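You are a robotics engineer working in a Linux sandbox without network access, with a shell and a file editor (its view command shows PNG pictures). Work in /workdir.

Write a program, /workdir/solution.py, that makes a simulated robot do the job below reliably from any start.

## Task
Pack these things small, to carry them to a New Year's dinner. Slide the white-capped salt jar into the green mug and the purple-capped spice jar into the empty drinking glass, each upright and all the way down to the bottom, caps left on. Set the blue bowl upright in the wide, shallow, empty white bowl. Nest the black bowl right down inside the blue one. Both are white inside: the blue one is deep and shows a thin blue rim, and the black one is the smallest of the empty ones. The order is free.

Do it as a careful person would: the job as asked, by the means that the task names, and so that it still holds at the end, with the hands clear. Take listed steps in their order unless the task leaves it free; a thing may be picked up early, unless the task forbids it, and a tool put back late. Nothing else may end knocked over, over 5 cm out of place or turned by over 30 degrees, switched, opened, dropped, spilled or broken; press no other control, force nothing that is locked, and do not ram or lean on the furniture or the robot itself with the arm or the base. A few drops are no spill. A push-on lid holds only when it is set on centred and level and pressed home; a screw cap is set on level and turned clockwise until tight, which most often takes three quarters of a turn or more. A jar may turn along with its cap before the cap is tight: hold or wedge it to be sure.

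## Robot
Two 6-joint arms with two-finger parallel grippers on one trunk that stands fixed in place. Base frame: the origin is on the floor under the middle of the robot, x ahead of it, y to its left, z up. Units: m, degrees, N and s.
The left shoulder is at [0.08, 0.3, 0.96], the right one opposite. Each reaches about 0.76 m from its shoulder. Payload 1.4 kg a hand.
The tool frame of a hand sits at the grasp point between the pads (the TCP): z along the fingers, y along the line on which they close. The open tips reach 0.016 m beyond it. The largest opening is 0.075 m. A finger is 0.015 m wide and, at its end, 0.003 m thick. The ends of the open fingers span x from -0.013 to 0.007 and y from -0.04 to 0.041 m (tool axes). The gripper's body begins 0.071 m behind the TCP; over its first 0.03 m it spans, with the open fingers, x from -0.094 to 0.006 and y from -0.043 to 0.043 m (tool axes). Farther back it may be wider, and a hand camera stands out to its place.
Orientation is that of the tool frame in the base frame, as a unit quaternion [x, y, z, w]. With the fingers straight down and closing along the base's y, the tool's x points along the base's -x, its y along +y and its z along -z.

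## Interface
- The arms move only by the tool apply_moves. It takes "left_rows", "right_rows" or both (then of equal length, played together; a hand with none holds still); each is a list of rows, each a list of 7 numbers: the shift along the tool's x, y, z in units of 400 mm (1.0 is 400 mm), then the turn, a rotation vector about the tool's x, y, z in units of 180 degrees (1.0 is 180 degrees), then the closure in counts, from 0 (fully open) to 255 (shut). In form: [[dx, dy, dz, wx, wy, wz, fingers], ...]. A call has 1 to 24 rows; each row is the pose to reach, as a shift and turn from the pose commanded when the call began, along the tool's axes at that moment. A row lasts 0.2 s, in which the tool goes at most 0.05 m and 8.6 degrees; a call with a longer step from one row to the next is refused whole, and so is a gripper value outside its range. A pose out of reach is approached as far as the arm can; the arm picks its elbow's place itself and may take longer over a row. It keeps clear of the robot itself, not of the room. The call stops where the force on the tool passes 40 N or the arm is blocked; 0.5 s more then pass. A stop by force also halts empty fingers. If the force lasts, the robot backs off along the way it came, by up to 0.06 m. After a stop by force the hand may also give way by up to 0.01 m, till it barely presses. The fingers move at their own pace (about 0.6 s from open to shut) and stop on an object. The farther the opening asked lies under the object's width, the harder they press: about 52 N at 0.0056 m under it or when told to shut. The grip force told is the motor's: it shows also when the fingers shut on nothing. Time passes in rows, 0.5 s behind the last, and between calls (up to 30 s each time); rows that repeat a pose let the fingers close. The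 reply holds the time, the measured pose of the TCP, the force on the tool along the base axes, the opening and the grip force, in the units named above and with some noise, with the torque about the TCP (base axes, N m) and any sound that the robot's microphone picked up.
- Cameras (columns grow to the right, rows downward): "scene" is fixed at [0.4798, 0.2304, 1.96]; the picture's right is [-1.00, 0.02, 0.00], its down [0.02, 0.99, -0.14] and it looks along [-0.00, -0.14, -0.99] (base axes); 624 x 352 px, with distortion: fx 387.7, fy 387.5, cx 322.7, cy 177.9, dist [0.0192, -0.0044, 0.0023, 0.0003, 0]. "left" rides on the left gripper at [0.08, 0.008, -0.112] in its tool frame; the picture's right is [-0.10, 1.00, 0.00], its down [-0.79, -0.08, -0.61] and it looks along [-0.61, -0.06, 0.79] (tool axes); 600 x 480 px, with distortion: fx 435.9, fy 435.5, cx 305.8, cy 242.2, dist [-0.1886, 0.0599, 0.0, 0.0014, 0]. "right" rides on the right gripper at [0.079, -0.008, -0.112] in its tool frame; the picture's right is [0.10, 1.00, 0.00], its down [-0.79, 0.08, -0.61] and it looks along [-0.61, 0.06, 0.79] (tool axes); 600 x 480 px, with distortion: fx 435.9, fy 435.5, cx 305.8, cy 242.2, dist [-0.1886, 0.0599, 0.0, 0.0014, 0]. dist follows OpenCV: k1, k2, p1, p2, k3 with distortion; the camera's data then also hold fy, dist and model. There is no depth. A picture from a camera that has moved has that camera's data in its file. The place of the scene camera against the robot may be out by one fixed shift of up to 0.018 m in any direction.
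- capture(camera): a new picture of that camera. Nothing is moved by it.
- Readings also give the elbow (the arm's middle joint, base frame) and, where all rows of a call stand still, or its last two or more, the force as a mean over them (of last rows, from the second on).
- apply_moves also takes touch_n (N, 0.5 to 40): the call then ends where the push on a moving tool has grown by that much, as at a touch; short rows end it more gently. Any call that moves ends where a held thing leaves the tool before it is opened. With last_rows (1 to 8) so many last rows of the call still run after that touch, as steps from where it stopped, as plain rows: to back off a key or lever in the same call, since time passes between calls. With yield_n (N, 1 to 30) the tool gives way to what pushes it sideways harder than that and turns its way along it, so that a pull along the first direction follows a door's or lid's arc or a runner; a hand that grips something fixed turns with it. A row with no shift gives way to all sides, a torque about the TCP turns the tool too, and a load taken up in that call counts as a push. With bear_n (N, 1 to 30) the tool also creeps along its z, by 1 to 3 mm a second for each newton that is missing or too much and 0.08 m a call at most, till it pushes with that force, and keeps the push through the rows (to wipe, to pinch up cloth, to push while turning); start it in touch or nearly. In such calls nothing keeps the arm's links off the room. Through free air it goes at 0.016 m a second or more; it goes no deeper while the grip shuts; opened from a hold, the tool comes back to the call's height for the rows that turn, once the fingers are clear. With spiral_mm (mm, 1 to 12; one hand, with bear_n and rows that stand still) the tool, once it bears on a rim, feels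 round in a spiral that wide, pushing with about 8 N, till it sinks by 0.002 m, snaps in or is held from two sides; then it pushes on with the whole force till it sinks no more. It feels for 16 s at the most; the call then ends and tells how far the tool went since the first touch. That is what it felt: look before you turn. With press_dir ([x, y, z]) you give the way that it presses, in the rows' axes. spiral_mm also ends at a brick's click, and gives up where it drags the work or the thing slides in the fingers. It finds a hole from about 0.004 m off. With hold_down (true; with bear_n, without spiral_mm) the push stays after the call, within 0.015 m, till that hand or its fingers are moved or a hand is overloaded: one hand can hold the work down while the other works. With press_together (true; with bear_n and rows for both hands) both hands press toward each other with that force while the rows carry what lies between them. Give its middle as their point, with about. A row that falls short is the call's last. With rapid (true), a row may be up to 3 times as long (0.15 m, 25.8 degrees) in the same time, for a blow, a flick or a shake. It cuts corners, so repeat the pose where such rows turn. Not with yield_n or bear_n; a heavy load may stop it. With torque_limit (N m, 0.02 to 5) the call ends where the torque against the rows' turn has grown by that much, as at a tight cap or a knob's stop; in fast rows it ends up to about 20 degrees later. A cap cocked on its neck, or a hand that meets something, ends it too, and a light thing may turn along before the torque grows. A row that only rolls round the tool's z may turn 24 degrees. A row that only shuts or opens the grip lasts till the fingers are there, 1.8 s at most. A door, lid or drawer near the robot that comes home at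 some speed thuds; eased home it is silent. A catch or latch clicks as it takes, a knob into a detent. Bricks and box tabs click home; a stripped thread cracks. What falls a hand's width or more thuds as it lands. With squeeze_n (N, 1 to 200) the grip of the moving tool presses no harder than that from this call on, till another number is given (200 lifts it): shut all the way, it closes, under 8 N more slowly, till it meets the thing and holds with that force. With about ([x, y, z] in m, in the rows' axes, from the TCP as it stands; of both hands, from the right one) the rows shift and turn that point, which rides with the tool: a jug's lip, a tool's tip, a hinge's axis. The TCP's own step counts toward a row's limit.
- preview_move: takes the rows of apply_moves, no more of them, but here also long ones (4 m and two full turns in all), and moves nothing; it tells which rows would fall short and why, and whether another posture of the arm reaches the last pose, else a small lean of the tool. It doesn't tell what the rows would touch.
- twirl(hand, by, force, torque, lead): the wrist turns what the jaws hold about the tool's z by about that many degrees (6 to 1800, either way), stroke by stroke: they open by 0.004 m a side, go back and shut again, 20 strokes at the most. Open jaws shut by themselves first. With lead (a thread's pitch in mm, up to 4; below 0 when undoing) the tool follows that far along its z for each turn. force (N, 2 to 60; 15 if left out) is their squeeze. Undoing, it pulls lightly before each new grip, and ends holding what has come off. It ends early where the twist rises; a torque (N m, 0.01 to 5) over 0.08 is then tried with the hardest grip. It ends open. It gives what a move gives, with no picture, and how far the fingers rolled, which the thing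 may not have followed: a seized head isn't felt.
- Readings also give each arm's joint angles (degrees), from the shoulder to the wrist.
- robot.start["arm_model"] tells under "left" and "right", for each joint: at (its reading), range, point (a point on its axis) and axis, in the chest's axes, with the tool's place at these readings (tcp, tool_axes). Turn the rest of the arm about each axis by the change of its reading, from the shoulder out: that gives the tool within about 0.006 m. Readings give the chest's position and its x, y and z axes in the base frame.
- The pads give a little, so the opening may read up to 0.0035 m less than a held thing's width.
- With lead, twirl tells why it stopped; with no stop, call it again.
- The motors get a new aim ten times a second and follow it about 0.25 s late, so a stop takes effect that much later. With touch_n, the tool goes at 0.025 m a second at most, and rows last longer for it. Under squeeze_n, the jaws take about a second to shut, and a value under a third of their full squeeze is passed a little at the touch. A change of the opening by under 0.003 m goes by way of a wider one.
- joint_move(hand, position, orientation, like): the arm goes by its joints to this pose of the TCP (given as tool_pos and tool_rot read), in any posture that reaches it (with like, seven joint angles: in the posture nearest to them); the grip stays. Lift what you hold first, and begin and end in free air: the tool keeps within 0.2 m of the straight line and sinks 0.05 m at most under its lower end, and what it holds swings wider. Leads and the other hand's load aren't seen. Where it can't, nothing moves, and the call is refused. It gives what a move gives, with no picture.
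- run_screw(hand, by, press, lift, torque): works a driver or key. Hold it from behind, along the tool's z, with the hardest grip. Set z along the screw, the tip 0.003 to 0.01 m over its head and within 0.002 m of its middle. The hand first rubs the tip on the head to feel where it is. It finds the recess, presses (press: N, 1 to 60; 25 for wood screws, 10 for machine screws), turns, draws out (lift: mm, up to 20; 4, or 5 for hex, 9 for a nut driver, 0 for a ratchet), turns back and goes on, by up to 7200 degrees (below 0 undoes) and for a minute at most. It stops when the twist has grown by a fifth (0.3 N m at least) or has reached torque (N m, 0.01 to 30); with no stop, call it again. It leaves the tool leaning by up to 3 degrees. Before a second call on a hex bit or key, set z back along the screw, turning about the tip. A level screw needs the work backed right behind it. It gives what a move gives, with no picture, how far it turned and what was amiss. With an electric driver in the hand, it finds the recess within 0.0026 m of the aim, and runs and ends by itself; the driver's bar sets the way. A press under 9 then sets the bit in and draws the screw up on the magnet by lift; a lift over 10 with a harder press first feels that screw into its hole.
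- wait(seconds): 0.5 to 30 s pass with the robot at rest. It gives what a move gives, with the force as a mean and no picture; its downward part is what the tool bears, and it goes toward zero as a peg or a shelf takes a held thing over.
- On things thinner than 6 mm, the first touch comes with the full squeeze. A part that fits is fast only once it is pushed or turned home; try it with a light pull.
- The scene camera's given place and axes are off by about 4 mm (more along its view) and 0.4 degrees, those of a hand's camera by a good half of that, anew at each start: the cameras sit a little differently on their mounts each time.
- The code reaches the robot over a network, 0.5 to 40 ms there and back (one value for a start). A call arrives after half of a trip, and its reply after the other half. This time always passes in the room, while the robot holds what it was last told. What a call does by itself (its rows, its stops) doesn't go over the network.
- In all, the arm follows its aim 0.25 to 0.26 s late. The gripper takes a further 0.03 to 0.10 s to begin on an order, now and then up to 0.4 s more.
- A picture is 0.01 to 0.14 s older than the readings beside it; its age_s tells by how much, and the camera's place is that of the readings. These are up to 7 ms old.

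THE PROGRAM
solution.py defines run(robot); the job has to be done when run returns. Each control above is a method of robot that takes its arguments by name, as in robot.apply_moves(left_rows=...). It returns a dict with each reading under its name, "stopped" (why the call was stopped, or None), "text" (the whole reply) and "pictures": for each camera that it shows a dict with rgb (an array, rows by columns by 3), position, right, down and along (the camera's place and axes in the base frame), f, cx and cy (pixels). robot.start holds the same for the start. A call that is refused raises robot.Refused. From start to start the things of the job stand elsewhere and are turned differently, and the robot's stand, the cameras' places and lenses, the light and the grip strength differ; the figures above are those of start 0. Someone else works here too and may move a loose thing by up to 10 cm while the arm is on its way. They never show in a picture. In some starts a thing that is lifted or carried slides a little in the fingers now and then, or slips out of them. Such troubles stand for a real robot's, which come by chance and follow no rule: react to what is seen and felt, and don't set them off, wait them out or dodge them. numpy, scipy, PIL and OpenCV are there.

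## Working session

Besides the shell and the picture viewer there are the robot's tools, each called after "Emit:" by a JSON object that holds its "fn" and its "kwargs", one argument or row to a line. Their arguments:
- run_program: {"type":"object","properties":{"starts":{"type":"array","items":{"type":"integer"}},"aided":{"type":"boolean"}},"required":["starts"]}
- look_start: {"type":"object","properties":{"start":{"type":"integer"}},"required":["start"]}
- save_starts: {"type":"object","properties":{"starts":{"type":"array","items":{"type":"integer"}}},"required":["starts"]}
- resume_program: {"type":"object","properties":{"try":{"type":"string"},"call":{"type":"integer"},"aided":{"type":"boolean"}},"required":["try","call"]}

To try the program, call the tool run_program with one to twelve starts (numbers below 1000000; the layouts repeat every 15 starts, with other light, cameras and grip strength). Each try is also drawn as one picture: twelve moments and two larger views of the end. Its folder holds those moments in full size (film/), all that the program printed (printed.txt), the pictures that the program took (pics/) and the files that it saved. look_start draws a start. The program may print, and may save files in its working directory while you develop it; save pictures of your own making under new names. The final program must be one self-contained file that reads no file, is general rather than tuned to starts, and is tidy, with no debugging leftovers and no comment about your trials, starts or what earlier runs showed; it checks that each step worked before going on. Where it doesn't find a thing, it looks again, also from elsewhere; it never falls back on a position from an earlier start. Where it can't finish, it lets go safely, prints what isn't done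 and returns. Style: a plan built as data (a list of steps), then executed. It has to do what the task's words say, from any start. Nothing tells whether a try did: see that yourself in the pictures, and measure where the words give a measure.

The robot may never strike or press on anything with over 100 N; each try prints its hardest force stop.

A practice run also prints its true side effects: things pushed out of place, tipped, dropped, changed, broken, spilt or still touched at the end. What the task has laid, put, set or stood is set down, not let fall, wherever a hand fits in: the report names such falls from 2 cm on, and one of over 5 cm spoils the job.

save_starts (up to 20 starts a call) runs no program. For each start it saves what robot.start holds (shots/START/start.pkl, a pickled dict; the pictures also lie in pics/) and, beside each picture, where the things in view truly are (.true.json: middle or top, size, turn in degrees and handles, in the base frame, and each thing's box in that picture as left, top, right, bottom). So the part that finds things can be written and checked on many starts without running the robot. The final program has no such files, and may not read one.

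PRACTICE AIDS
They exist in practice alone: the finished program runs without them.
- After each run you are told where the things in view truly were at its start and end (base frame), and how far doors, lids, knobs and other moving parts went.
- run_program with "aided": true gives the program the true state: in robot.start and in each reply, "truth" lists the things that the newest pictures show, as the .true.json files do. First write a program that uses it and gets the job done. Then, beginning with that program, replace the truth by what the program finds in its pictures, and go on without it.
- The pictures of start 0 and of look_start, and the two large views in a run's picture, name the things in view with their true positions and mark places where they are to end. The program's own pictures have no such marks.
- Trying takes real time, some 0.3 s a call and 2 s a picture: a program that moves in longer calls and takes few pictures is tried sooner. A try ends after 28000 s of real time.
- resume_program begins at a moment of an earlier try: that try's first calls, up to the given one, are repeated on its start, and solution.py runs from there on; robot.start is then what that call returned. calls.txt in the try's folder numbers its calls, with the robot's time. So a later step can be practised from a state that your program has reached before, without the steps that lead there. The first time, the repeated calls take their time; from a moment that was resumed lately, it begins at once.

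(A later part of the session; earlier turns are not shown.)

```bash
cd /workdir && cat src/p5_plan.py; python3 -m pyflakes --version; python3 -m pycodestyle --version; python3 -m pylint --version
```

```text
# ---------------------------------------------------------------- planning

def levelled(hand, path):
    """The path turned so that the held thing is upright, except near its ends."""
    axes = path.R @ hand.grip.R[:, 2]
    shares = np.linspace(0, 1, len(axes))[:, None]
    wanted = UP + (axes[0] - UP) * np.maximum(1 - 3 * shares, 0) + (axes[-1] - UP) * np.maximum(2 * shares - 1, 0)
    return Pose(path.p, turn_onto(axes, unit(wanted)) @ path.R)


def gaps_at(room, hand, poses):
    """The clearance of the hand, with what it holds, at each pose."""
    if not hand.held:
        return room.hand_clearance(hand, poses, hand.opening)
    absent = [hand.held.name]
    return np.minimum(room.hand_clearance(hand, poses, hand.opening, absent),
                      room.clearance(poses.times(hand.grip).to_base(hand.held.skin()), 0.0, absent))


def gaps_wanted(room, hand, path, gap):
    """The gap to keep at each pose of a path, which is less near ends that are in a narrow place."""
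    first, last = gaps_at(room, hand, path.at([0, -1]))
    from_start, to_end = (np.linalg.norm(path.p - path.p[index], axis=1) for index in (0, -1))
    return np.minimum(gap, np.minimum(first + 0.2 * from_start, last + 0.2 * to_end) - 0.002)


def arched(room, hand, path, gap):
    """The path raised as far as the gap demands, and drawn in where the arm wouldn't reach.

    A held thing is also brought down that far, so that it doesn't fall deep if it slips.
    """
    ends = hand.angles(path.at([0, -1]))
    bend = min(ends[:, 2].min() + hand.errors[2], np.radians(35))
    least = np.minimum(hand.chain.limits[:, 0] + 0.04, ends.min(0))
    most = np.maximum(hand.chain.limits[:, 1] - 0.04, ends.max(0))

    def at_heights(heights):
        poses = Pose(flat(path.p) + heights[..., None] * UP, path.R + 0 * heights[..., None, None])
        return hand.pose_at(np.clip(hand.angles(poses, bend), least, most))

    step, own = 0.008, path.p[:, 2]
    heights = (own[[0, -1]].min() + 0 * own if hand.held else own) + np.arange(0, 0.2, step)[:, None]
    tight = gaps_at(room, hand, at_heights(heights)) < gaps_wanted(room, hand, path, gap + 0.002)
    needed = np.where(tight, heights + step, heights[0]).max(0)
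    needed[[0, -1]] = own[[0, -1]]
    apart = np.linalg.norm(flat(path.p[:, None] - path.p), axis=-1)
    poses = at_heights((needed - 1.5 * apart).max(1))
    return straight([path.at(0), *(poses.at(index) for index in range(len(own))), path.at(-1)])


def route(room, hand, goal, gap):
    """A path to the goal within the arm's reach that keeps the gap, or nearly."""
    plain = hand.path_by_joints(goal)
    for base in [levelled(hand, plain), plain] if hand.held else [plain]:
        path = arched(room, hand, base, gap)
        lack = np.max(gaps_wanted(room, hand, path, gap) - gaps_at(room, hand, path))
        if hand.reaches(path) and lack < gap / 2:
            return path
    raise Trouble(f"the {hand.side} arm finds no clear way")


def viewpoint(room, hand, point, pitch, roll, swerve):
    """A pose from which the hand's camera sees the point past its fingers, or None."""
    sight = unit(np.array([-0.32, 0.0, 1.0]))
    for extra in np.radians([0, 5, 10, 15]):
        for distance in (0.33, 0.38, 0.29):
            R = tool_axes(hand.bearing(point) + swerve, pitch + extra, roll)
            pose = Pose(point - R @ (distance * sight + hand.mount.p), R)
            if hand.spare(pose) > 0.012 and room.hand_clearance(hand, pose, FULL_OPENING) > 0.04:
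                return pose
    return None


# Pairs of leans in degrees, at the top and at the bottom of a way down. They lengthen the reach.
JAR_LEANS = [(0, 0), (4, 0), (8, 0), (12, 0), (12, 2), (14, 4)]
BOWL_LEANS = [(0, 0), (10, 0), (20, 0), (30, 0)]
# The merit of a way is the least of its spare reach and its clearance.
TIGHT = 0.003
ENOUGH = 0.008
PLENTY = 0.025
# The pitch and the opening with which the fingers come to the white bowl's brim.
BRIM_PITCH = np.radians(78)
BRIM_OPENING = 0.03

# A way is a row of tool poses from above down to where a thing rests.
Way = namedtuple("Way", "merit poses")
# A move takes a thing by a hold, which is the tool's pose in the thing's axes, to a pose of rest.
Move = namedtuple("Move", "merit hand hold rest container")
NO_MOVE = Move(0.0, None, None, None, None)
merit_of = attrgetter("merit")


def wall_slope(bowl):
    """The angle from upright of the part of a bowl's wall that is gripped."""
    radii, heights = np.array(bowl.shape.outline).T
    depth = GRASPS[bowl.name].depth
    return np.arctan2(bowl.radius - np.interp(bowl.height - depth, heights, radii), depth)


def holds(thing):
    """All holds on a thing: a jar by its cap, or lying also by its body, at any pitch; a bowl by its rim."""
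    depth = GRASPS[thing.name].depth
    if thing.lies:
        R = tool_axes(0.0, np.radians(np.r_[-140:-39:10, 40:141:10]))
        return row_of([Pose(height * UP - R @ [0.001, 0, 0.009], R)
                       for height in (thing.height - 0.028, thing.height - 0.009, 0.012)])
    if thing.is_jar:
        R = tool_axes(0.0, np.radians(np.arange(36, 92, 3)))
        return Pose((thing.height - depth) * UP - R @ [0.007, 0, 0.008], R)
    slope = wall_slope(thing)
    slants = np.radians([0, 22, 45] * 2)
    R = tool_axes(0.0, slope, np.radians([90] * 3 + [-90] * 3)) @ turn(-slants[:, None] * [0, 1, 0])
    half_depths = (depth - 0.006 * np.sin(slants))[:, None] / 2
    mid_finger = np.radians(22.5)
    pads = [0.001, 0, 0.016] - half_depths / np.cos(slants - mid_finger)[:, None] * [
        np.sin(mid_finger), 0, np.cos(mid_finger)]
    on_wall = [0.002 - thing.radius, 0, thing.height] + half_depths * tool_axes(0.0, slope)[:, 2]
    return Pose(on_wall - (R @ pads[..., None])[..., 0], R)


def hang(thing, hold, container):
    """How far above a container's floor a jar still is when the fingers meet the rim."""
    if not (container and thing.is_jar):
        return 0.0
    points = hold.to_base(finger_points(2 * thing.radius, 1, 0.002))
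    over_rim = np.hypot(points[..., 0], points[..., 1]) > container.radius - 0.006
    below = container.height - container.shape.floor - points[..., 2]
    return np.max(below * over_rim)


def picking_opening(thing, container):
    return GRASPS[thing.name].narrow if container or thing.lies else FULL_OPENING


def room_for_hand(room, hand, poses, thing, container, picking):
    """The hand's clearance at each of some poses on its way down to a thing at rest."""
    if not picking:
        touched = [container.name, "handle", "white"] if container else []
        return room.hand_clearance(hand, poses, GRASPS[thing.name].release, [thing.name], touched)
    opening = picking_opening(thing, container)
    gaps = room.hand_clearance(hand, poses, opening, touched=[thing.name, container and container.name])
    if container:
        fingers = np.vstack([both_fingers(share * opening, 0.01) for share in (0.5, 1)])
        gaps = np.minimum(gaps, container.distance(poses.to_base(fingers), hollow=True).min(-1))
    return gaps


def way_down(room, hand, hold, thing, container=None, picking=False, staying=False):
    """The best way for a hand to come down, with this hold, to a thing at rest.

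    When staying, it is the way that turns the hand least.
    """
    depth = container.height - container.shape.floor if container else 0.0
    low = 0.0 if picking else hang(thing, hold, container)
    rises = np.linspace(max(depth + 0.025, 0.05 if thing.is_jar else 0.065), low, 4)
    leans = np.radians(JAR_LEANS if thing.is_jar else BOWL_LEANS)
    lean = np.linspace(leans[:, 0], leans[:, 1], len(rises), axis=-1)
    bearing = hand.bearing(thing.foot)
    tipping = turn(-lean.reshape(-1, 1) * level(bearing + np.pi / 2)).reshape(*lean.shape, 3, 3)
    pivots = np.maximum(depth - rises, 0)[:, None] / 2 * UP
    outward = UP if thing.lies else thing.axis
    feet = thing.foot + rises[:, None] * outward + pivots - (tipping @ pivots[..., None])[..., 0]
    swerves = np.radians(np.arange(-180, 180, 7.5))
    if staying:
        present = hand.pose.R @ hold.R.T
        ahead = turn_onto(present[:, 2], thing.axis) @ present
    elif thing.lies:
        ahead = tool_axes(heading_of(thing.axis), np.pi / 2, np.pi * (hold.R[0, 2] < 0))
    else:
        ahead = turn_onto(UP, thing.axis) @ turn((bearing - heading_of(hold.R[:, 2])) * UP)
    poses = Pose(feet, tipping @ (turn(swerves[:, None] * thing.axis) @ ahead)[:, None, None]).times(hold)
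    poses = Pose(poses.p.reshape(-1, len(rises), 3), poses.R.reshape(-1, len(rises), 3, 3))
    cost = ((0.04 if staying else 0.001) * np.abs(swerves)[:, None] + leans @ [0.012, 0.04]).ravel() + 0.03 * low
    merit = np.minimum(hand.spare(poses).min(1), PLENTY)
    usable = merit > 0
    if usable.any():
        gaps = room_for_hand(room, hand, poses.at(usable), thing, container, picking)
        merit[usable] = np.minimum(merit[usable], gaps.min(1))
    best = np.argmax(np.where(merit < ENOUGH, 4 * merit - 0.03, merit) - cost)
    return Way(merit[best] if merit[best] < ENOUGH else max(merit[best] - cost[best], ENOUGH), poses.at(best))


def moves(room, thing, rests, container=None):
    """For each of some poses of rest, given as things, the best move that brings the thing there."""
    every = holds(thing)
    grips = [(hand, every.at(index)) for hand in room.hands for index in range(len(every.p))]
    picks = [way_down(room, *grip, thing, room.container_of(thing), picking=True).merit for grip in grips]
    for rest in rests:
        options = [(0.0, NO_MOVE)]
        for grip, pick_merit in zip(grips, picks):
            if pick_merit > 0:
                merits = pick_merit, way_down(room, *grip, rest, container).merit
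                options.append((min(merits) + 0.05 * sum(merits), Move(min(merits), *grip, rest, container)))
        yield max(options, key=itemgetter(0))[1]


def packing_move(room, thing, container):
    """The best move that brings a thing straight into its container."""
    with room.supposing([thing]):
        return next(moves(room, thing, [Thing.standing(thing.name, floor_of(container))], container))


def righting_move(room, jar):
    """The move that stands a lying jar up, or else lays it where that is easier."""
    spots = room.free_spots(jar)
    upright = [Thing.standing(jar.name, spot) for spot in spots]
    move = max(moves(room, jar, upright), key=merit_of, default=NO_MOVE)
    if move.merit < ENOUGH:
        lying = [Thing.lying(jar.name, spot, heading) for spot in spots for heading in np.radians([110, 180, 250])]
        move = max([move, *moves(room, jar, filter(room.is_free, lying))], key=merit_of)
    return move


def next_move(room, thing, container):
    """The move that brings a thing into its container, or else to a spot from which one does."""
    if thing.lies:
        return righting_move(room, thing)
    move = packing_move(room, thing, container)
    if move.merit < ENOUGH + 0.002:
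        for first in moves(room, thing, [Thing.standing(thing.name, spot) for spot in room.free_spots(thing)]):
            if first.merit > move.merit:
                relay = first._replace(merit=min(first.merit, packing_move(room, first.rest, container).merit))
                move = max(move, relay, key=lambda option: option.merit + 0.003 * bool(option.container))
    return move


def pulling_way(room, hand, bowl, axes):
    """The way by which fingers with these axes come to the white bowl's brim, draw it back and leave it."""
    inward, before, above = unit(flat(axes[:, 2])), -0.045 * axes[:, 2], 0.07 * UP
    brim = bowl.top - (bowl.radius - 0.008) * inward - 0.002 * UP
    drawn = brim - room.leeway * inward
    places = [brim + before + above, brim + before, brim, drawn, drawn + before, drawn + before + above]
    poses = Pose(np.array(places), np.array([axes] * len(places)))
    gaps = room.hand_clearance(hand, poses, BRIM_OPENING, touched=[bowl.name])
    return Way(min(hand.spare(poses).min(), gaps.min()), poses)


def helpful_pull(room, thing, container):
    """The hand and the tool axes that give a thing a way by pulling the empty white bowl aside, or None."""
    bowl = room.things.get("white")
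    if room.leeway < ENOUGH or bowl not in room.seen_things() or room.contents(bowl):
        return None
    options = []
    for hand, share in product(room.hands, (1.0, 0.5)):
        heading = share * hand.bearing(bowl.foot)
        axes = tool_axes(heading, BRIM_PITCH, hand.outward * np.pi / 2)
        ease = pulling_way(room, hand, bowl, axes).merit
        moved = Thing.standing(bowl.name, bowl.foot - room.leeway * level(heading))
        if ease > ENOUGH and room.is_free(moved) and moved.foot[0] > room.edge + 0.075:
            with room.supposing([moved]):
                options.append((next_move(room, thing, container).merit + 0.03 * ease, (hand, axes)))
    merit, grip = max(options, key=itemgetter(0), default=(0, None))
    return grip if merit > TIGHT + 0.001 else None
python3.13: No module named pyflakes
python3.13: No module named pycodestyle
python3.13: No module named pylint
```

```bash
cd /workdir && sed -n 1,330p src/p2_vision.py
```

```text
# ------------------------------------------------------------------ things

# A cue is a colour mix that is higher on one side of an edge, or along a thin line.
Cue = namedtuple("Cue", "mix line strong")
WHITE = Cue((0.15, 0.15, 0.7), False, 0.08)
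DARK = Cue((-0.33, -0.33, -0.33), False, 0.12)
GREEN = Cue((-0.5, 1.0, -0.5), False, 0.06)
PURPLE = Cue((0.5, -1.0, 0.5), False, 0.05)
BLUE = Cue((-1.0, 0.0, 1.0), False, 0.08)
BRIGHT_LINE = Cue((0.5, 0.0, 0.5), True, 0.03)
DARK_LINE = Cue((-0.33, -0.33, -0.33), True, 0.03)

# A ring is a circle round a thing's axis. Its part is "rim" (all round, seen from above, with the
# cue inside), "far" (where it is the outline, likewise), "lip" (the near half, with the cue outside),
# "band" (on the near wall, with the cue above) or "hem" (likewise, with the cue below).
Ring = namedtuple("Ring", "cue radius height part")
# Flanks are the two side outlines of a cylinder.
Flanks = namedtuple("Flanks", "cue radius low high")
# The outline is a list of (radius, height). Floor is the height at which a thing rests inside, or
# None for a closed one. It is searched for by its mark, which has to reach score, and the brightness
# inside the mark, against that around it, has to lie in the range shade. Its edges serve for fits.
Shape = namedtuple("Shape", "label outline floor mark score shade edges")

WHITE_RIM = Ring(WHITE, .115, .044, "rim")
BLUE_RIM = Ring(WHITE, .094, .085, "rim")
BLACK_RIM = Ring(WHITE, .073, .068, "rim")
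GLASS_RIM = Ring(DARK_LINE, .0388, .091, "rim")
SALT_CAP = Ring(WHITE, .0264, .083, "far")
SPICE_CAP = Ring(PURPLE, .0188, .0885, "far")
PEPPER_CAP = Ring(DARK, .0188, .0885, "far")

SHAPES = {
    "white": Shape("white bowl", [(.055, 0), (.085, .036), (.115, .041), (.115, .045)], .009,
                   WHITE_RIM, .55, (.9, 2), [WHITE_RIM]),
    "blue": Shape("blue bowl", [(.034, 0), (.043, .01), (.074, .05), (.095, .085)], .018,
                  BLUE_RIM, .45, (.78, 2), [BLUE_RIM, Ring(BLUE, .0925, .0845, "lip")]),
    "black": Shape("black bowl", [(.034, 0), (.043, .01), (.063, .03), (.072, .05), (.075, .068)], .01,
                   BLACK_RIM, .43, (.85, 2), [BLACK_RIM, Ring(DARK, .073, .068, "lip")]),
    "mug": Shape("green mug", [(.0395, 0), (.0395, .095)], .007,
                 Ring(BRIGHT_LINE, .0375, .095, "rim"), .12, (.2, 1.5),
                 [Ring(WHITE, .0392, .095, "far"), Ring(GREEN, .0375, .0945, "lip"),
                  Flanks(GREEN, .039, .012, .09), Ring(GREEN, .038, .002, "band")]),
    "glass": Shape("drinking glass", [(.036, 0), (.04, .092)], .012, GLASS_RIM, .28, (.5, 1.18), [GLASS_RIM]),
    "salt": Shape("salt jar", [(.027, 0), (.027, .083)], None, SALT_CAP, .65, (1.0, 3),
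                  [SALT_CAP, Ring(WHITE, .0264, .0667, "band"),
                   Flanks(BLUE, .027, .024, .028), Ring(BLUE, .027, .0235, "band")]),
    "spice": Shape("spice jar", [(.02, 0), (.02, .089)], None, SPICE_CAP, .55, (.3, 1.0),
                   [SPICE_CAP, Flanks(PURPLE, .0194, .074, .087), Ring(PURPLE, .0195, .073, "band"),
                    Flanks(PURPLE, .02, .026, .052), Ring(PURPLE, .02, .024, "band")]),
    "pepper": Shape("pepper jar", [(.02, 0), (.02, .089)], None, PEPPER_CAP, .6, (0, .45), [PEPPER_CAP]),
    "handle": Shape("mug handle", [(.016, .02), (.016, .086)], None, None, None, None, []),
}

# Further edges that show when a jar lies on its side.
LYING_EDGES = {
    "salt": [Ring(WHITE, .0264, .083, "hem"), Flanks(WHITE, .0264, .069, .081), Ring(WHITE, .027, .053, "hem"),
             Flanks(BLUE, .027, .03, .05), Flanks(DARK, .026, .003, .018), Ring(DARK, .025, .002, "band")],
    "spice": [Ring(PURPLE, .0194, .089, "hem"), Ring(PURPLE, .02, .053, "hem"), Flanks(DARK, .019, .003, .018),
              Ring(DARK, .018, .002, "band")],
}

# Points on an edge, the edge's direction there, and the way to the side with the cue.
Samples = namedtuple("Samples", "cue points along inward")


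class Thing:
    """A thing whose pose is at the middle of its foot, with z along its axis."""

    def __init__(self, name, pose):
        self.name, self.shape, self.pose = name, SHAPES[name], pose
        self.radius, self.height = self.shape.outline[-1]
        self.is_jar = self.shape.floor is None

    @classmethod
    def standing(cls, name, foot):
        return cls(name, Pose(np.array(foot, float), np.eye(3)))

    @classmethod
    def lying(cls, name, spot, heading):
        """A jar on its side, with its middle over the spot and its cap toward the heading."""
        radius, height = SHAPES[name].outline[-1]
        return cls(name, Pose(spot + radius * UP - height / 2 * level(heading), turn_onto(UP, level(heading))))

    @property
    def foot(self):
        return self.pose.p

    @property
    def axis(self):
        return self.pose.R[:, 2]

    @property
    def top(self):
        return self.foot + self.height * self.axis

    @property
    def middle(self):
        return (self.foot + self.top) / 2

    @property
    def tilt(self):
        return np.arccos(np.clip(self.axis[2], -1, 1))

    @property
    def has_fallen(self):
        return self.tilt > np.radians(5)

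    @property
    def lies(self):
        return self.is_jar and self.tilt > np.pi / 4

    def section(self, points):
        """The points as (radius, height) about the thing's axis, and the wall's radius at each."""
        local = (points - self.foot) @ self.pose.R
        radii, heights = np.array(self.shape.outline).T
        wall = np.interp(local[..., 2], heights, radii, left=0, right=0)
        return np.stack([np.hypot(local[..., 0], local[..., 1]), local[..., 2]], -1), wall

    def distance(self, points, hollow=False):
        """How far points lie outside the thing, whose hollow counts as solid; or else from its wall."""
        spot, wall = self.section(points)
        outline = np.array(self.shape.outline)
        corners = np.vstack([[-1, outline[0, 1]], outline, [-1, outline[-1, 1]]])[:-1 if hollow else None]
        gap = np.inf
        for a, b in zip(corners, corners[1:]):
            share = np.clip((spot - a) @ (b - a) / dot(b - a, b - a), 0, 1)
            gap = np.minimum(gap, np.linalg.norm(spot - a - share[..., None] * (b - a), axis=-1))
        return gap if hollow else np.where(spot[..., 0] < wall, -gap, gap)

    def has_room_for(self, name):
        return not self.is_jar and self.radius > SHAPES[name].outline[-1][0] + 0.005

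    def holds(self, other):
        """Whether the other thing's lowest point lies in this one's hollow."""
        skin = other.pose.to_base(other.skin())
        lowest = (skin[np.argmin(skin[:, 2])] + other.middle) / 2 if other.tilt > 0.3 else other.foot + 0.002 * UP
        return self.has_room_for(other.name) and self.distance(lowest) < 0

    def is_pierced_by(self, jar):
        """Whether a lying jar would reach through this thing's wall."""
        core = np.linspace(jar.foot, jar.top, 9)[1:-1]
        return jar.lies and self.distance(core, hollow=not self.is_jar).min() < jar.radius / 2

    def hides(self, points, eye):
        """Which of the points the thing hides from the eye."""
        steps = np.minimum(np.arange(0.002, 0.2, 0.006), np.linalg.norm(eye - points, axis=-1).min())
        spot, wall = self.section(points[:, None] + steps[:, None] * unit(eye - points)[:, None])
        inside = spot[..., 0] < wall
        return inside.any(1) & (self.is_jar | (~inside & (wall > 0)).any(1))

    def skin(self):
        """Points on the outside, in the thing's own axes."""
        around = level(np.arange(16) * np.pi / 8)
        return np.vstack([radius * around + height * UP for radius, height in self.shape.outline])

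    def samples(self, view):
        """The thing's edges as the view would show them."""
        eye = (view.pose.p - self.foot) @ self.pose.R
        per_metre = view.focal[0] / np.linalg.norm(eye - self.height * UP) / 2.5
        for edge in self.shape.edges + (LYING_EDGES[self.name] if self.lies else []):
            make = ring_samples if isinstance(edge, Ring) else flank_samples
            points, along, inward = make(edge, eye, per_metre)
            points = self.pose.to_base(points)
            seen = np.ones(len(points), bool)
            for other in view.solids:
                if other.name != self.name and seen.any():
                    seen &= ~other.hides(points, view.pose.p)
            yield Samples(edge.cue, points[seen], along[seen] @ self.pose.R.T, inward[seen] @ self.pose.R.T)


def ring_samples(ring, eye, per_metre):
    count = int(np.clip(2 * np.pi * ring.radius * per_metre, 48, 150))
    outward = level(np.arange(count) * 2 * np.pi / count)
    points = ring.radius * outward + ring.height * UP
    to_eye = unit(eye - points)
    facing, above = dot(outward, to_eye), to_eye[:, 2]
    seen, inward = {
        "rim": (above > 0.04, -outward),
        "far": ((facing < 0.05) & (above > 0.05), -outward),
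        "lip": (facing > 0.1, outward - UP),
        "band": (facing > 0.55, 0 * outward + UP),
        "hem": (facing > 0.55, 0 * outward - UP),
    }[ring.part]
    return points[seen], np.cross(UP, outward)[seen], inward[seen]


def flank_samples(flanks, eye, per_metre):
    away = np.hypot(*eye[:2])
    sideways = away / np.linalg.norm(eye - flanks.high * UP)
    count = int(np.clip((flanks.high - flanks.low) * per_metre * sideways, 3, 40)) if sideways > 0.55 else 0
    aside = np.arccos(min(flanks.radius / away, 1.0))
    outward = np.repeat(level(heading_of(eye) + np.array([aside, -aside])), count, 0)
    heights = np.tile(np.linspace(flanks.low, flanks.high, count), 2)
    return flanks.radius * outward + heights[:, None] * UP, UP + 0 * outward, -outward


# ------------------------------------------------------------------ vision

def sample(image, pixels):
    """Interpolates a one-channel image at any array of pixel places."""
    places = pixels.reshape(-1, 2).astype(np.float32)
    padded = np.zeros((len(places) // 1024 + 1, 1024, 2), np.float32)
    padded.reshape(-1, 2)[:len(places)] = places
    values = cv2.remap(image, padded, None, cv2.INTER_LINEAR, borderMode=cv2.BORDER_REPLICATE)
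    return values.ravel()[:len(places)].reshape(pixels.shape[:-1])


class View:
    """A picture with its camera's pose, which a fit may move away from guess.

    The picture's free part is what the robot doesn't cover; solids may hide edges in it.
    """

    def __init__(self, picture):
        self.rgb = np.asarray(picture["rgb"])
        self.focal = np.array([picture["f"], picture.get("fy", picture["f"])])
        self.centre = np.array([picture["cx"], picture["cy"]])
        self.dist = np.array(picture.get("dist", np.zeros(5)))
        self.pose = self.guess = Pose(np.array(picture["position"], float),
                                      axes_of(picture["right"], picture["down"], picture["along"]))
        self.free = np.zeros(self.rgb.shape[:2], np.float32)
        self.free[3:-3, 3:-3] = 1
        self.solids = []

    def project(self, points):
        local = (points - self.pose.p) @ self.pose.R
        depth = np.maximum(local[..., 2], 1e-3)
        x, y = np.clip(local[..., 0] / depth, -6, 6), np.clip(local[..., 1] / depth, -6, 6)
        r2 = np.minimum(x * x + y * y, 1.5)
        k1, k2, p1, p2, k3 = self.dist
        gain = 1 + r2 * (k1 + r2 * (k2 + r2 * k3))
        bent = np.stack([x * gain + 2 * p1 * x * y + p2 * (r2 + 2 * x * x),
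                         y * gain + p1 * (r2 + 2 * y * y) + 2 * p2 * x * y], -1)
        return bent * self.focal + self.centre

    def hide(self, points, margin):
        """Leaves out the part of the picture that a convex solid covers, and margin pixels more."""
        if ((points - self.pose.p) @ self.pose.R[:, 2]).min() > 0:
            hull = cv2.convexHull(self.project(points).round().astype(np.int32))
            cv2.fillConvexPoly(self.free, hull, 0)
            cv2.polylines(self.free, [hull], True, 0, 2 * margin)

    def shows(self, pixels):
        return sample(self.free, pixels) > 0.99

    @cached_property
    def usual_colour(self):
        return np.percentile(self.rgb[self.free > 0][::7], 70, axis=0) + 1

    @lru_cache(maxsize=12)
    def channel(self, cue, blur):
        """The cue's colour mix, blurred, with the picture's usual colour taken for white."""
        mixed = cv2.transform(np.float32(self.rgb), np.array([cue.mix]) / self.usual_colour)
        return cv2.GaussianBlur(mixed, (0, 0), blur)

    def values(self, cue, points):
        """The cue's channel at these points, and nan where the picture doesn't show them."""
        pixels = self.project(points)
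        return np.where(self.shows(pixels), sample(self.channel(cue, 0.8), pixels), np.nan)

    def edge_pixels(self, edge):
        """Where an edge's samples lie in the picture, and its normals toward the cue."""
        pixels = self.project(edge.points)
        along = unit(self.project(edge.points + 1e-4 * edge.along) - pixels)
        normals = along[:, ::-1] * [1, -1]
        inward = self.project(edge.points + 1e-4 * edge.inward) - pixels
        return pixels, normals * np.sign(dot(normals, inward))[:, None]

    def response(self, cue, pixels, normals, blur):
        """How strongly the cue shows across given normals, and what speaks against it."""
        image = self.channel(cue, blur)
        across = normals * (2.0 if cue.line else 1.3) * blur
        along = across[..., ::-1] * [1, -1]
        inside, outside = sample(image, pixels + across), sample(image, pixels - across)
        against = np.abs(sample(image, pixels + along) - sample(image, pixels - along)) / cue.strong
        if cue.line:
            return (sample(image, pixels) - np.maximum(inside, outside)) / cue.strong, against / 2
        return (inside - outside) / cue.strong, against

    def edge_offsets(self, cue, pixels, normals, reach):
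        """For each pixel, how far along its normal the best edge lies, and whether there is one."""
        steps = np.arange(-reach - 0.5, reach + 0.6, 0.5)
        places = pixels[:, None] + steps[:, None] * normals[:, None]
        strength, against = self.response(cue, places, normals[:, None], 0.9)
        before, middle, after = strength[:, :-2], strength[:, 1:-1], strength[:, 2:]
        peak = (middle >= before) & (middle > after) & (middle > 0.3) & (middle > 1.5 * against[:, 1:-1])
        peak &= self.shows(places[:, 1:-1])
        merit = peak * np.sqrt(np.clip(middle, 0, 4)) * np.exp(-1.2 * (steps[1:-1] / reach)**2)
        best = np.arange(len(pixels)), merit.argmax(1)
        bend = np.minimum(before[best] - 2 * middle[best] + after[best], -1e-6)
        nudge = np.clip(0.25 * (before[best] - after[best]) / bend, -0.5, 0.5)
        return steps[1:-1][best[1]] + nudge, merit[best] > 0

    def match(self, cue, pixels, normals, blur):
        """For each row of edge pixels, how well it matches the blurred picture."""
        strength, against = self.response(cue, pixels, normals, blur)
        strength = np.maximum(strength - against, 0) * self.shows(pixels)
        return (strength / (strength + 1)).sum(-1)

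    def blur_for(self, thing, length):
        """A length at the thing, in whole pixels."""
        return max(round(length * self.focal[0] / np.linalg.norm(thing.top - self.pose.p)), 1)

    def support(self, thing):
        """How many edge samples the thing has, how many the picture should show, and how many it does."""
        total = shown = found = 0
        for edge in thing.samples(self):
            pixels, normals = self.edge_pixels(edge)
            offsets, sharp = self.edge_offsets(edge.cue, pixels, normals, 3)
            free = self.shows(pixels)
            total += len(free)
            shown += free.sum()
            found += (free & sharp & (np.abs(offsets) < 1.3)).sum()
        return Support(total, shown, found)


class Support(namedtuple("Support", "total shown found")):
    @property
    def confirms(self):
        return self.found >= max(12, 0.5 * self.shown)

    @property
    def worth(self):
        return self.found / (self.shown + 25)

    def beats(self, other):
        """Whether this is a thing's place rather than the other."""
        return self.found / max(self.total, 24) > max(0.5, other.found / max(other.shown, 1) + 0.2)

    @property
```

```bash
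cd /workdir && sed -n 330,620p src/p2_vision.py; cat dev/ed.py; cat dev/harness.py; cat dev/hooks.py
```

```text
    @property
    def denies(self):
        return self.shown >= 16 and self.found < 0.22 * self.shown


def spread(*slack):
    """The covariance of parts that are each uncertain by so much."""
    return np.diag(np.square(slack))


STILL = spread(*[1e-5] * 6)
ON_COUNTER = spread(.02, .02, .0005, .002, .002, .001)


def fit(views, view_spread, things, thing_spreads, reaches):
    """Moves views and things till the things' edges lie on those of the pictures.

    The spreads are the covariances of their twists: one for all views, and one for each thing.
    reaches gives the search width in pixels for each round.
    """
    starts = [thing.pose for thing in things]
    stiffness = np.linalg.inv(block_diag(view_spread, *thing_spreads))
    state = np.concatenate([view.guess.twist_to(view.pose) for view in views] + [np.zeros(6)] * len(things))
    for reach in reaches:
        slopes, offsets = edge_equations(views, things, reach)
        step = np.zeros(len(state))
        for _ in range(5):
            weights = 1 / (1 + ((offsets - slopes @ step) / (0.3 * reach))**2)**2
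            step = np.linalg.solve(slopes.T @ (weights[:, None] * slopes) + stiffness,
                                   slopes.T @ (weights * offsets) - stiffness @ state)
        state += step
        twists = state.reshape(-1, 6)
        for view, twist in zip(views, twists):
            view.pose = view.guess.twisted(twist)
        for thing, start, twist in zip(things, starts, twists[len(views):]):
            thing.pose = start.twisted(twist)


def edge_equations(views, things, reach):
    """One linear equation in the twists of views and things for each edge sample that is found."""
    count = len(views) + len(things)
    all_slopes, all_offsets = [np.zeros((0, 6 * count))], [np.zeros(0)]
    for v, view in enumerate(views):
        for t, thing in enumerate(things, len(views)):
            for edge in thing.samples(view):
                pixels, normals = view.edge_pixels(edge)
                offsets, found = view.edge_offsets(edge.cue, pixels, normals, reach)
                found &= view.shows(pixels)
                points, pixels, normals = edge.points[found], pixels[found], normals[found]
                nudged = view.project(points[:, None] + 1e-5 * np.eye(3))
                pull = dot(nudged - pixels[:, None], normals[:, None]) / 1e-5
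                slopes = np.zeros((len(points), count, 6))
                slopes[:, v] = -np.hstack([pull, np.cross(points - view.pose.p, pull)])
                slopes[:, t] = np.hstack([pull, np.cross(points - thing.pose.p, pull)])
                all_slopes.append(slopes.reshape(len(points), 6 * count))
                all_offsets.append(offsets[found])
    return np.vstack(all_slopes), np.concatenate(all_offsets)


def aim_roughly(view, things):
    """Turns a view whose axes may be several degrees out onto the things that it shows."""
    steps = np.arange(-75, 76, 3)
    shifts = np.stack(np.meshgrid(steps, steps), -1).reshape(-1, 2)
    options = []
    for roll in np.radians(np.arange(-6, 6.1, 2)):
        view.pose = Pose(view.guess.p, view.guess.R @ turn([0, 0, roll]))
        match = np.zeros(len(shifts))
        for edge in (edge for thing in things for edge in thing.samples(view)):
            pixels, normals = view.edge_pixels(edge)
            match += view.match(edge.cue, pixels[::2] + shifts[:, None], normals[::2], 2.2)
        right, down = shifts[match.argmax()] / view.focal
        options.append((match.max(), view.pose.R @ turn([down, -right, 0])))
    view.pose = Pose(view.guess.p, max(options, key=lambda option: option[0])[1])


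def search(score, anchor, pose, slack, margin=0.03):
    """The best pose, with its score, among those that differ from pose by a twist of the anchor.

    The twist is in the anchor's axes and about as large as slack. score takes a row of poses and a
    length by which to blur the pictures, and gives up to 1 for each pose. A new pose has to beat
    the given one by margin.
    """
    chance = np.random.default_rng(0)
    relative = anchor.inverse().times(pose)
    middle, cloud = np.zeros(6), np.eye(6)
    for blur in (0.003, 0.003, 0.002, 0.0015, 0.001, 0.0007, 0.0005):
        tries = chance.multivariate_normal(middle, cloud, 1500)
        twists = tries * slack
        poses = anchor.times(Pose(twists[:, :3], turn(twists[:, 3:]))).times(relative)
        order = np.argsort(0.004 * dot(tries, tries) - score(poses, blur))
        middle, cloud = tries[order[:8]].mean(0), 1.5 * np.cov(tries[order[:30]].T)
    before, after = score(row_of([pose, poses.at(order[0])]), 0.001)
    return (poses.at(order[0]), after) if after > before + margin else (pose, before)


def edge_score(views, thing):
    """A score for poses of the thing: how well its edges match the views."""
    edges = [(view, edge.cue, (edge.points - thing.foot) @ thing.pose.R, *view.edge_pixels(edge))
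             for view in views for edge in thing.samples(view)]

    def score(poses, blur):
        total, count = np.zeros(len(poses.p)), 1
        for view, cue, points, pixels, normals in edges:
            shown = view.shows(pixels)
            count += shown.sum()
            total += view.match(cue, view.project(poses.to_base(points[shown])), normals[shown],
                                view.blur_for(thing, blur))
        return total / count

    return score


def refine(views, thing):
    """Fits a thing, whose pose is only roughly known, to views that stay as they are."""
    slack = np.array([.005, .005, .004, .03, .03, .12] if thing.is_jar else [.006, .006, .007, .12, .12, .12])
    for view in views:
        view.guess = view.pose
    fit(views[:1], STILL, [thing], [spread(*slack * [2, 2, .2, .5, .5, 1])], (4, 3, 2))
    thing.pose = search(edge_score(views, thing), Pose(thing.middle, np.eye(3)), thing.pose, slack)[0]
    fit(views, block_diag(*[STILL] * len(views)), [thing], [spread(*slack)], (5, 3, 2))


def evidence(views, thing):
    """How much a scene view and a hand's view speak for a thing's pose."""
    above, close = (view.support(thing) for view in views)
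    if close.denies or above.found + close.found < 40:
        return 0.0
    usual = 0.38 if thing.lies else 0.45
    return sum(weight * (support.found - usual * support.shown) for weight, support in ((2, above), (1, close)))


class Imprint:
    """The pattern on the near side of a jar's label, by which it is recognised in later views."""

    def __init__(self, view, jar):
        eye = (view.pose.p - jar.foot) @ jar.pose.R
        around = jar.radius * level(heading_of(eye) + np.arcsin(np.linspace(-0.8, 0.8, 25)))
        points = (around + np.arange(0.025, 0.052, 0.0015)[:, None, None] * UP).reshape(-1, 3)
        self.view, self.jar, self.cue = view, copy(jar), jar.shape.edges[-1].cue
        self.points = points[view.shows(view.project(jar.pose.to_base(points)))]

    def pattern(self, view, poses, blur):
        pixels = view.project(poses.to_base(self.points))
        return sample(view.channel(self.cue, self.view.blur_for(self.jar, blur)), pixels), view.shows(pixels)

    def likeness(self, view, poses, blur):
        """The correlation with the pattern that the view shows, for each pose of the jar."""
        patterns, shown = self.pattern(view, poses, blur)
        pair = [patterns, self.pattern(self.view, self.jar.pose, blur)[0]]
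        count = shown.sum(-1, keepdims=True) + 1
        pair = [unit((one - dot(one, shown)[..., None] / count) * shown) for one in pair]
        return dot(*pair)


# The part of the counter that is searched, as a grid.
CELL = 0.002
AREA = np.stack(np.meshgrid(np.arange(0.3, 0.92, CELL), np.arange(-0.7, 0.7, CELL), [COUNTER],
                            indexing="ij"), -1)[:, :, 0]


def ring_places(view, name):
    """The feet on the counter at which a thing's top ring is seen, and how clearly."""
    shape = SHAPES[name]
    ring = shape.mark
    pixels = view.project(AREA + ring.height * UP)
    image, shown = sample(view.channel(ring.cue, 0.8), pixels), view.shows(pixels)
    width = max(1.5 * (view.pose.p[2] - COUNTER) / view.focal[0] / CELL, 1.5)

    def moved(layer, shift):
        matrix = np.float32([[1, 0, -shift[1]], [0, 1, -shift[0]]])
        return cv2.warpAffine(layer, matrix, layer.shape[::-1], borderMode=cv2.BORDER_REPLICATE)

    score = np.zeros(image.shape, np.float32)
    directions = level(np.arange(32) * np.pi / 16)
    for outward in directions:
        inside, outside = moved(image, -width * outward), moved(image, width * outward)
        along = width * np.cross(UP, outward)
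        against = np.abs(moved(image, along) - moved(image, -along))
        if ring.cue.line:
            strength = np.maximum(image - np.maximum(inside, outside) - against / 4, 0) * shown
        else:
            strength = np.maximum(inside - outside - against, 0) * shown
        vote = strength / (strength + ring.cue.strong / 2) / len(directions)
        score += moved(vote, ring.radius / CELL * outward)
    peaks = (score == cv2.dilate(score, np.ones((11, 11)))) & (score > shape.score)
    return AREA[peaks], score[peaks]


def attitudes(thing):
    """The ways in which a fallen thing may rest, with its middle over the origin."""
    for tilt in np.radians([0, 70, 90] if thing.is_jar else [0, 15, 28, 40, 52, 62]):
        count = max(int(28 * np.sin(tilt)), 1)
        for R in turn(tilt * level(np.arange(count) * 2 * np.pi / count)):
            lowest = (thing.skin() @ R[2]).min()
            yield Pose((COUNTER - lowest) * UP - flat(R[:, 2]) * thing.height / 2, R)


def fallen_things(view, name, near):
    """The likeliest poses, as things, in which a view from above shows a fallen thing near a point."""
    steps = np.arange(-0.18, 0.181, 0.004)
    shifts = np.stack(np.meshgrid(steps, steps, [0.0]), -1).reshape(-1, 3)
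    bare = copy(view)
    bare.solids = []
    options = []
    for pose in attitudes(Thing.standing(name, near)):
        trial = Thing(name, pose.shifted(flat(near)))
        moves = (view.project(trial.top + shifts) - view.project(trial.top))[:, None]
        edges = list(trial.samples(bare))[:None if trial.is_jar else 1]
        match = 0
        for edge in edges:
            pixels, normals = view.edge_pixels(edge)
            match += view.match(edge.cue, pixels + moves, normals, 1.2)
        match = match / (sum(len(edge.points) for edge in edges) + 1) - 2 * dot(shifts, shifts)
        options.append((match.max(), Thing(name, trial.pose.shifted(shifts[match.argmax()]))))
    chosen = []
    for _, trial in sorted(options, key=lambda option: -option[0]):
        if all(np.linalg.norm(trial.top - other.top) + np.linalg.norm(trial.foot - other.foot) > 0.04
               for other in chosen):
            chosen.append(trial)
    return chosen[:5]


def disc(thing, inner, outer, height):
    """Points between two radii about the thing's axis."""
    radii = np.linspace(inner, outer, 7)[:, None, None]
    return thing.pose.to_base((radii * level(np.arange(24) * np.pi / 12)).reshape(-1, 3) + height * UP)


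def looks_right(view, thing):
    """Whether the thing's inside is as bright as it should be, unlike a filled one's, and a mug is green."""
    inside = -view.values(DARK, disc(thing, 0, 0.7 * thing.radius, 0.85 * thing.height))
    around = -view.values(DARK, disc(thing, 1.3 * thing.radius, 1.3 * thing.radius + 0.03, thing.height / 2))
    if np.isnan(inside).all() or np.isnan(around).all():
        return False
    if thing.name == "mug":
        green = [view.values(GREEN, disc(thing, thing.radius, 0.072, height)) for height in (0.03, 0.075)]
        if np.sum(np.nan_to_num(green) > GREEN.strong) < 8:
            return False
    low, high = thing.shape.shade
    return low < np.nanmedian(inside) / np.nanpercentile(around, 60) < high


def sightings(view, name, others, near=None):
    """The likeliest places, as things, at which a thing stands free on the counter; those near a point count more."""
    feet, scores = ring_places(view, name)
    if near is not None:
        scores -= 0.1 * np.maximum(np.linalg.norm(flat(feet - near), axis=-1) / SHAPES[name].mark.radius - 6, 0)
    options = []
    for index in np.argsort(-scores):
        thing = Thing.standing(name, feet[index])
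        outline = thing.pose.to_base(thing.skin())
        clear = all(other.distance(outline).min() > -0.012 and not other.holds(thing) for other in others)
        if clear and len(options) < 3 and looks_right(view, thing):
            fit([view], STILL, [thing], [ON_COUNTER], (4, 3, 2))
            options.append((scores[index] + view.support(thing).worth, thing))
    return [thing for _, thing in sorted(options, key=lambda option: -option[0])]


def handle_of(view, mug):
    """The mug's handle, as an upright cylinder where most green stands out from the mug."""
    headings = np.radians(np.arange(0, 360, 6))
    spots = [Thing.standing("handle", mug.foot + 0.06 * level(heading)) for heading in headings]
    arch = [(0.05, 0.082), (0.06, 0.08), (0.068, 0.072), (0.073, 0.055), (0.066, 0.035)]
    points = np.array([mug.foot + out * level(headings) + up * UP for out, up in arch])
    beside = ~mug.hides(points.reshape(-1, 3), view.pose.p).reshape(points.shape[:2])
    behind = points + 0.02 * unit(points - view.pose.p)
    beside &= ~mug.hides(behind.reshape(-1, 3), 2 * mug.top - view.pose.p).reshape(points.shape[:2])
    green = np.nan_to_num(view.values(GREEN, points))
    return spots[np.argmax(np.where(beside, green, 0.3 * green).sum(0))]


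def counter_edge(view, things):
    """How far ahead the counter begins: the nearest line across before which the colour changes."""
    feet = np.array([thing.foot for thing in things])
    ahead = np.arange(feet[:, 0].min() - 0.03, 0.2, -CELL)
    across = np.arange(feet[:, 1].min() - 0.1, feet[:, 1].max() + 0.05, 0.004)
    points = np.stack(np.meshgrid(ahead, across, [COUNTER], indexing="ij"), -1)[:, :, 0]
    colours = np.stack([view.values(cue, points) / cue.strong for cue in (DARK, BLUE)], -1)
    for thing in things:
        colours[thing.hides(points.reshape(-1, 3), view.pose.p).reshape(points.shape[:2])] = np.nan
    change = np.nan_to_num(np.linalg.norm(colours[4:] - colours[:-4], axis=-1))
    strength = np.percentile(change, 60, axis=1)
    first = np.argmax(strength > min(0.5 * strength.max(), 0.6))
    return ahead[2 + first + np.argmax(strength[first:first + 4])]
def sub(f,a,b,n=1):
    f='/workdir/src/'+f if '/' not in f else f
    s=open(f).read(); assert s.count(a)>=1,(f,a); open(f,'w').write(s.replace(a,b) if n==0 else s.replace(a,b,n))
def between(f,a,b,new):
    f='/workdir/src/'+f if '/' not in f else f
    s=open(f).read(); i=s.index(a); j=s.index(b,i) if b else len(s); open(f,'w').write(s[:i]+new+s[j:])
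P1,P2,P3,P4,P5,P6='p1_base.py','p2_vision.py','p3_hand.py','p4_room.py','p5_plan.py','p6_job.py'


# ======================= dev harness (not part of the final program) =======================
import pickle as _pk, time as _tm, traceback as _tb, sys as _sys
_dbgf = open('debug.txt', 'w')
np.set_printoptions(linewidth=220, suppress=True, precision=2)
def dbg(*a): print(*a, file=_dbgf, flush=True)
class _Tap:
    def __init__(s, robot):
        s.r = robot; s.start = robot.start; s.Refused = robot.Refused; s.log = []; s.truth = {}; s.states = []
        s.see(robot.start)
    def see(s, d):
        for t in d.get('truth') or []: s.truth[t['name']] = t
    def __getattr__(s, name):
        f = getattr(s.r, name)
        def call(**kw):
            d = f(**kw); s.log.append((name, kw, {**d, 'pictures': {k: {**p, 'rgb': None} for k, p in (d.get('pictures') or {}).items()}})); s.see(d)
            if name == 'apply_moves':
                a = 'left' if 'left_rows' in kw else 'right'; r = kw[a + '_rows']
                dbg(f"  #{len(s.log)} {a[0]} n{len(r)} t{d['clock']:.0f} d{np.array(r[-1][:3])*400} p{np.array(d[a+'_tool_pos'])*1e3} F{d[a+'_contact_force']} w{d[a+'_grip_width']*1e3:.1f} g{d[a+'_gripper_force']}",
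                    {k: v for k, v in kw.items() if 'rows' not in k and k != 'press_dir'} or '', d['stopped'] or '', d.get('heard') or '')
            elif name != 'capture': dbg(f'  #{len(s.log)}', name, kw)
            return d
        return call
exec(open('/workdir/dev/hooks.py').read())
_run = run
def run(robot):
    global TAP
    TAP = _Tap(robot); t = _tm.process_time()
    try: _run(TAP)
    except Exception: dbg(_tb.format_exc()); print('CRASH', _tb.format_exc()[-400:])
    finally:
        dbg('cpu', _tm.process_time() - t)
        if type(robot).__name__ not in ('Fake', 'Replay'): _pk.dump({'start': robot.start, 'log': TAP.log}, open('log.pkl', 'wb')); _pk.dump(TAP.states, open('cases.pkl', 'wb'))
def _true():
    T=TAP.truth; o={}
    for n,k in(('noodle bowl','blue'),('pasta bowl','white'),('cereal bowl','black'),('tumbler','glass'),('coarse salt jar','salt'),('garlic powder jar','spice'),('mug','mug')):
        if n in T:
            c=np.array(T[n]['centre'],float)
            if k=='mug': c-=0.018*level(np.radians(T[n]['yaw']))
            o[k]=(c,T[n]['tilt'])
    return o
_MID=dict(blue=.0425,white=.0225,black=.034,glass=.046,salt=.04,spice=.043,mug=.0475)
def report(room,tag,names=None):
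    T=_true()
    dbg(tag,' '.join(f"{k}{((t.foot+_MID[k]*t.axis-T[k][0])*1e3).round(1)}" + (f"tilt{np.degrees(t.tilt):.1f}/{T[k][1]}" if T[k][1] or t.tilt>0.01 else '') for k,t in room.things.items() if k in T and (not names or k in names)))
def wrap(owner,name,after=None,before=None):
    f=owner[name] if isinstance(owner,dict) else getattr(owner,name)
    def g(*a,**k):
        if before: before(*a,**k)
        r=f(*a,**k)
        if after: after(r,*a,**k)
        return r
    if isinstance(owner,dict): owner[name]=g
    else: setattr(owner,name,g)
def _cal(r,room,shots):
    report(room,'calibrated')
    for h in room.hands: dbg(h.side,'joints',np.degrees(h.errors[:6]),'base',h.errors[6:9]*1e3,'tip',h.errors[9:12]*1e3,np.degrees(h.errors[12:]),'mount',h.mount.p*1e3)
    for v,h,rd in shots:
        tw=(h.real(rd).times(h.mount) if h else room.scene_pose).twist_to(v.pose)
        dbg(' ',h.side[0] if h else 's',tw[:3]*1e3,np.degrees(tw[3:]),' '.join(f'{k[:3]}{s.found}/{s.shown}' for k,t in room.things.items() for s in [v.support(t)] if s.shown))
wrap(Room,'calibrate',_cal)
wrap(Room,'find_things',lambda r,room:(report(room,'found'),dbg('missing',room.unseen,'edge',room.edge)))
def _before_look(room,hand=None,*a):
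    room._p0=hand.pose if hand else None; room._g0=hand.grip if hand and hand.held else None
def _sup(room): return ' || '.join(' '.join(f'{k[:3]}{s.found}/{s.shown}' for k,t in room.things.items() for s in [v.support(t)] if s.shown>9) for v in room.views)
def _draw(room,tag=''):
    for h,v in enumerate(room.views):
        im=v.rgb.copy(); im[v.free==0]=im[v.free==0]*0.7+[50,0,0]; sc=1 if h else 2
        im=cv2.resize(im.clip(0,255).astype(np.uint8),None,fx=sc,fy=sc,interpolation=cv2.INTER_CUBIC)
        for t in room.things.values():
            for e in t.samples(v):
                px,n=v.edge_pixels(e); of,f=v.edge_offsets(e.cue,px,n,3); f&=np.abs(of)<1.3
                for p,ok in zip(px[v.shows(px)],f[v.shows(px)]): cv2.circle(im,tuple(((p+.5)*sc-.5).round().astype(int).tolist()),1,(0,255,0) if ok else (255,0,0),-1)
        if not h:
            c=((v.project(np.mean([t.foot for t in room.things.values()],0))+.5)*sc).astype(int); im=cv2.getRectSubPix(im,(600,480),tuple(map(float,c)))
        cv2.imwrite(f"look{len(TAP.log):03d}{'h' if h else 's'}{tag}.jpg",im[...,::-1],[1,80])
_CUR=[]
def _look(r,room,hand=None,*a):
    o=''
    if hand:
        tw=room._p0.twist_to(hand.pose); o+=f' hand {(tw[:3]*1e3).round(1)}'
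        if room._g0: tw=room._g0.twist_to(hand.grip); o+=f' grip {(tw[:3]*1e3).round(1)} {np.degrees(tw[3:]).round(1)} {getattr(room,"_sc","")}'
    report(room,f'LOOK {r or ""} {"UNSEEN "+str(room.unseen) if room.unseen else ""}{o}',_CUR+list(r)); dbg('      ',_sup(room)); _draw(room)
    TAP.states.append(dict(call=len(TAP.log),side=hand and hand.side,scene=tuple(room.scene_pose),edge=room.edge,things={k:tuple(t.pose) for k,t in room.things.items()},truth=_true(),raw=dict(TAP.truth),unseen=set(room.unseen),handle=room.handle and tuple(room.handle.pose),
        hands={h.side:dict(errors=h.errors.copy(),mount=tuple(h.mount),reading=tuple(h.reading),opening=h.opening,held=h.held and h.held.name,grip=h.grip and tuple(h.grip)) for h in room.hands}))
wrap(Room,'look',_look,_before_look)
def _grip(r,room,hand):
    sc=partial(hand.imprint.likeness,room.views[-1]) if hand.held.is_jar else edge_score(room.views,hand.held); room._sc=f'score {sc(row_of([hand.held.pose]),0.001)[0]:.2f}'
wrap(Room,'find_grip',_grip)
def _miss(h,goal): tw=h.pose.twist_to(goal); return f'{(tw[:3]*1e3).round(1)} {np.degrees(tw[3:]).round(1)} sag {np.degrees(h.sag).round(1)}'
wrap(Hand,'settle',lambda r,h,goal,*a:dbg('    settled',_miss(h,goal)))
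wrap(Hand,'through',lambda r,h,*p,**k:dbg('       miss',_miss(h,p[-1])))
wrap(Hand,'set_down',lambda r,h,goal:dbg('    SET DOWN',_miss(h,goal),'foot',(h.held.foot*1e3).round(1),'tilt',np.degrees(h.held.tilt).round(1),'true',_true().get(h.held.name)))
wrap(globals(),'next_move',lambda m,room,t,c:(_CUR.__setitem__(slice(None),[t.name,c.name]),dbg('MOVE',t.name,m.hand and (m.hand.side,'merit',round(m.merit*1e3),'pitch',round(float(np.degrees(np.arctan2(m.hold.R[0,2],-m.hold.R[2,2])))),m.container and m.container.name,m.rest.foot,m.rest.axis))))
for _n in('pick','place','let_go','put_aside','give_up','pull','seek'): wrap(globals(),_n,before=lambda *a,_n=_n,**k:dbg('==',_n,a[1] if _n=='seek' else ''))
_print=print
def print(*a,**k):
    _print(*a,**k)
    if 'file' not in k: _print('== TROUBLE',*a,file=_dbgf,flush=True)
def _again(r,room,name,views,near):
    t=room.things.get(name); report(room,'EXAMINED',[name]); keep=room.views; room.views=views; _draw(room,'f'); room.views=keep
    dbg('   foot',name,'UNSEEN' if name in room.unseen else '',t and ((t.foot*1e3).round(1),'tilt',round(float(np.degrees(t.tilt)),1),'in',getattr(room.container_of(t),'name',None),[f'{s.found}/{s.shown}' for v in views for s in [v.support(t)]]))
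wrap(Room,'find_again',_again)
def _route(p,room,hand,goal,gap):
    if hand.held: T=p.times(hand.grip); dbg('    route foot z',((T.p[::max(len(T.p)//8,1),2]-COUNTER)*1e3).round(),'tilt',np.degrees(np.arccos(T.R[::max(len(T.p)//8,1),2,2].clip(-1,1))).round())
wrap(globals(),'route',_route)
# ---- practice only: lets a carried thing go on purpose, to exercise the recovery
DROPS=globals().get('DROPS',{})
_follow=Hand.follow
def _follow_drop(hand,path,speed,unloading=False):
    want=DROPS.get(hand.held.name) if hand.held and speed==CARRYING_SPEED else None
    if want is not None:
        high=np.flatnonzero(path.times(hand.grip).p[:,2]-COUNTER>want[0]); high=high[high>3]
        if len(high):
            k=high[min(int(want[1]*len(high)),len(high)-1)]; del DROPS[hand.held.name]
            _follow(hand,path.at(slice(k+1)),speed); v=unit(path.p[k]-path.p[k-2])*0.02@hand.pose.R
            dbg('== DROP',hand.held.name,'at',(hand.held.foot*1e3).round()); hand.closure=255*(1-(hand.opening+0.012)/FULL_OPENING)
            hand.play([np.r_[v*i,0,0,0] for i in(.4,1.2,1.8)]); hand.set_opening(0.0); hand.set_opening(0.0)
            raise Trouble('test drop')
    _follow(hand,path,speed,unloading)
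Hand.follow=_follow_drop
```

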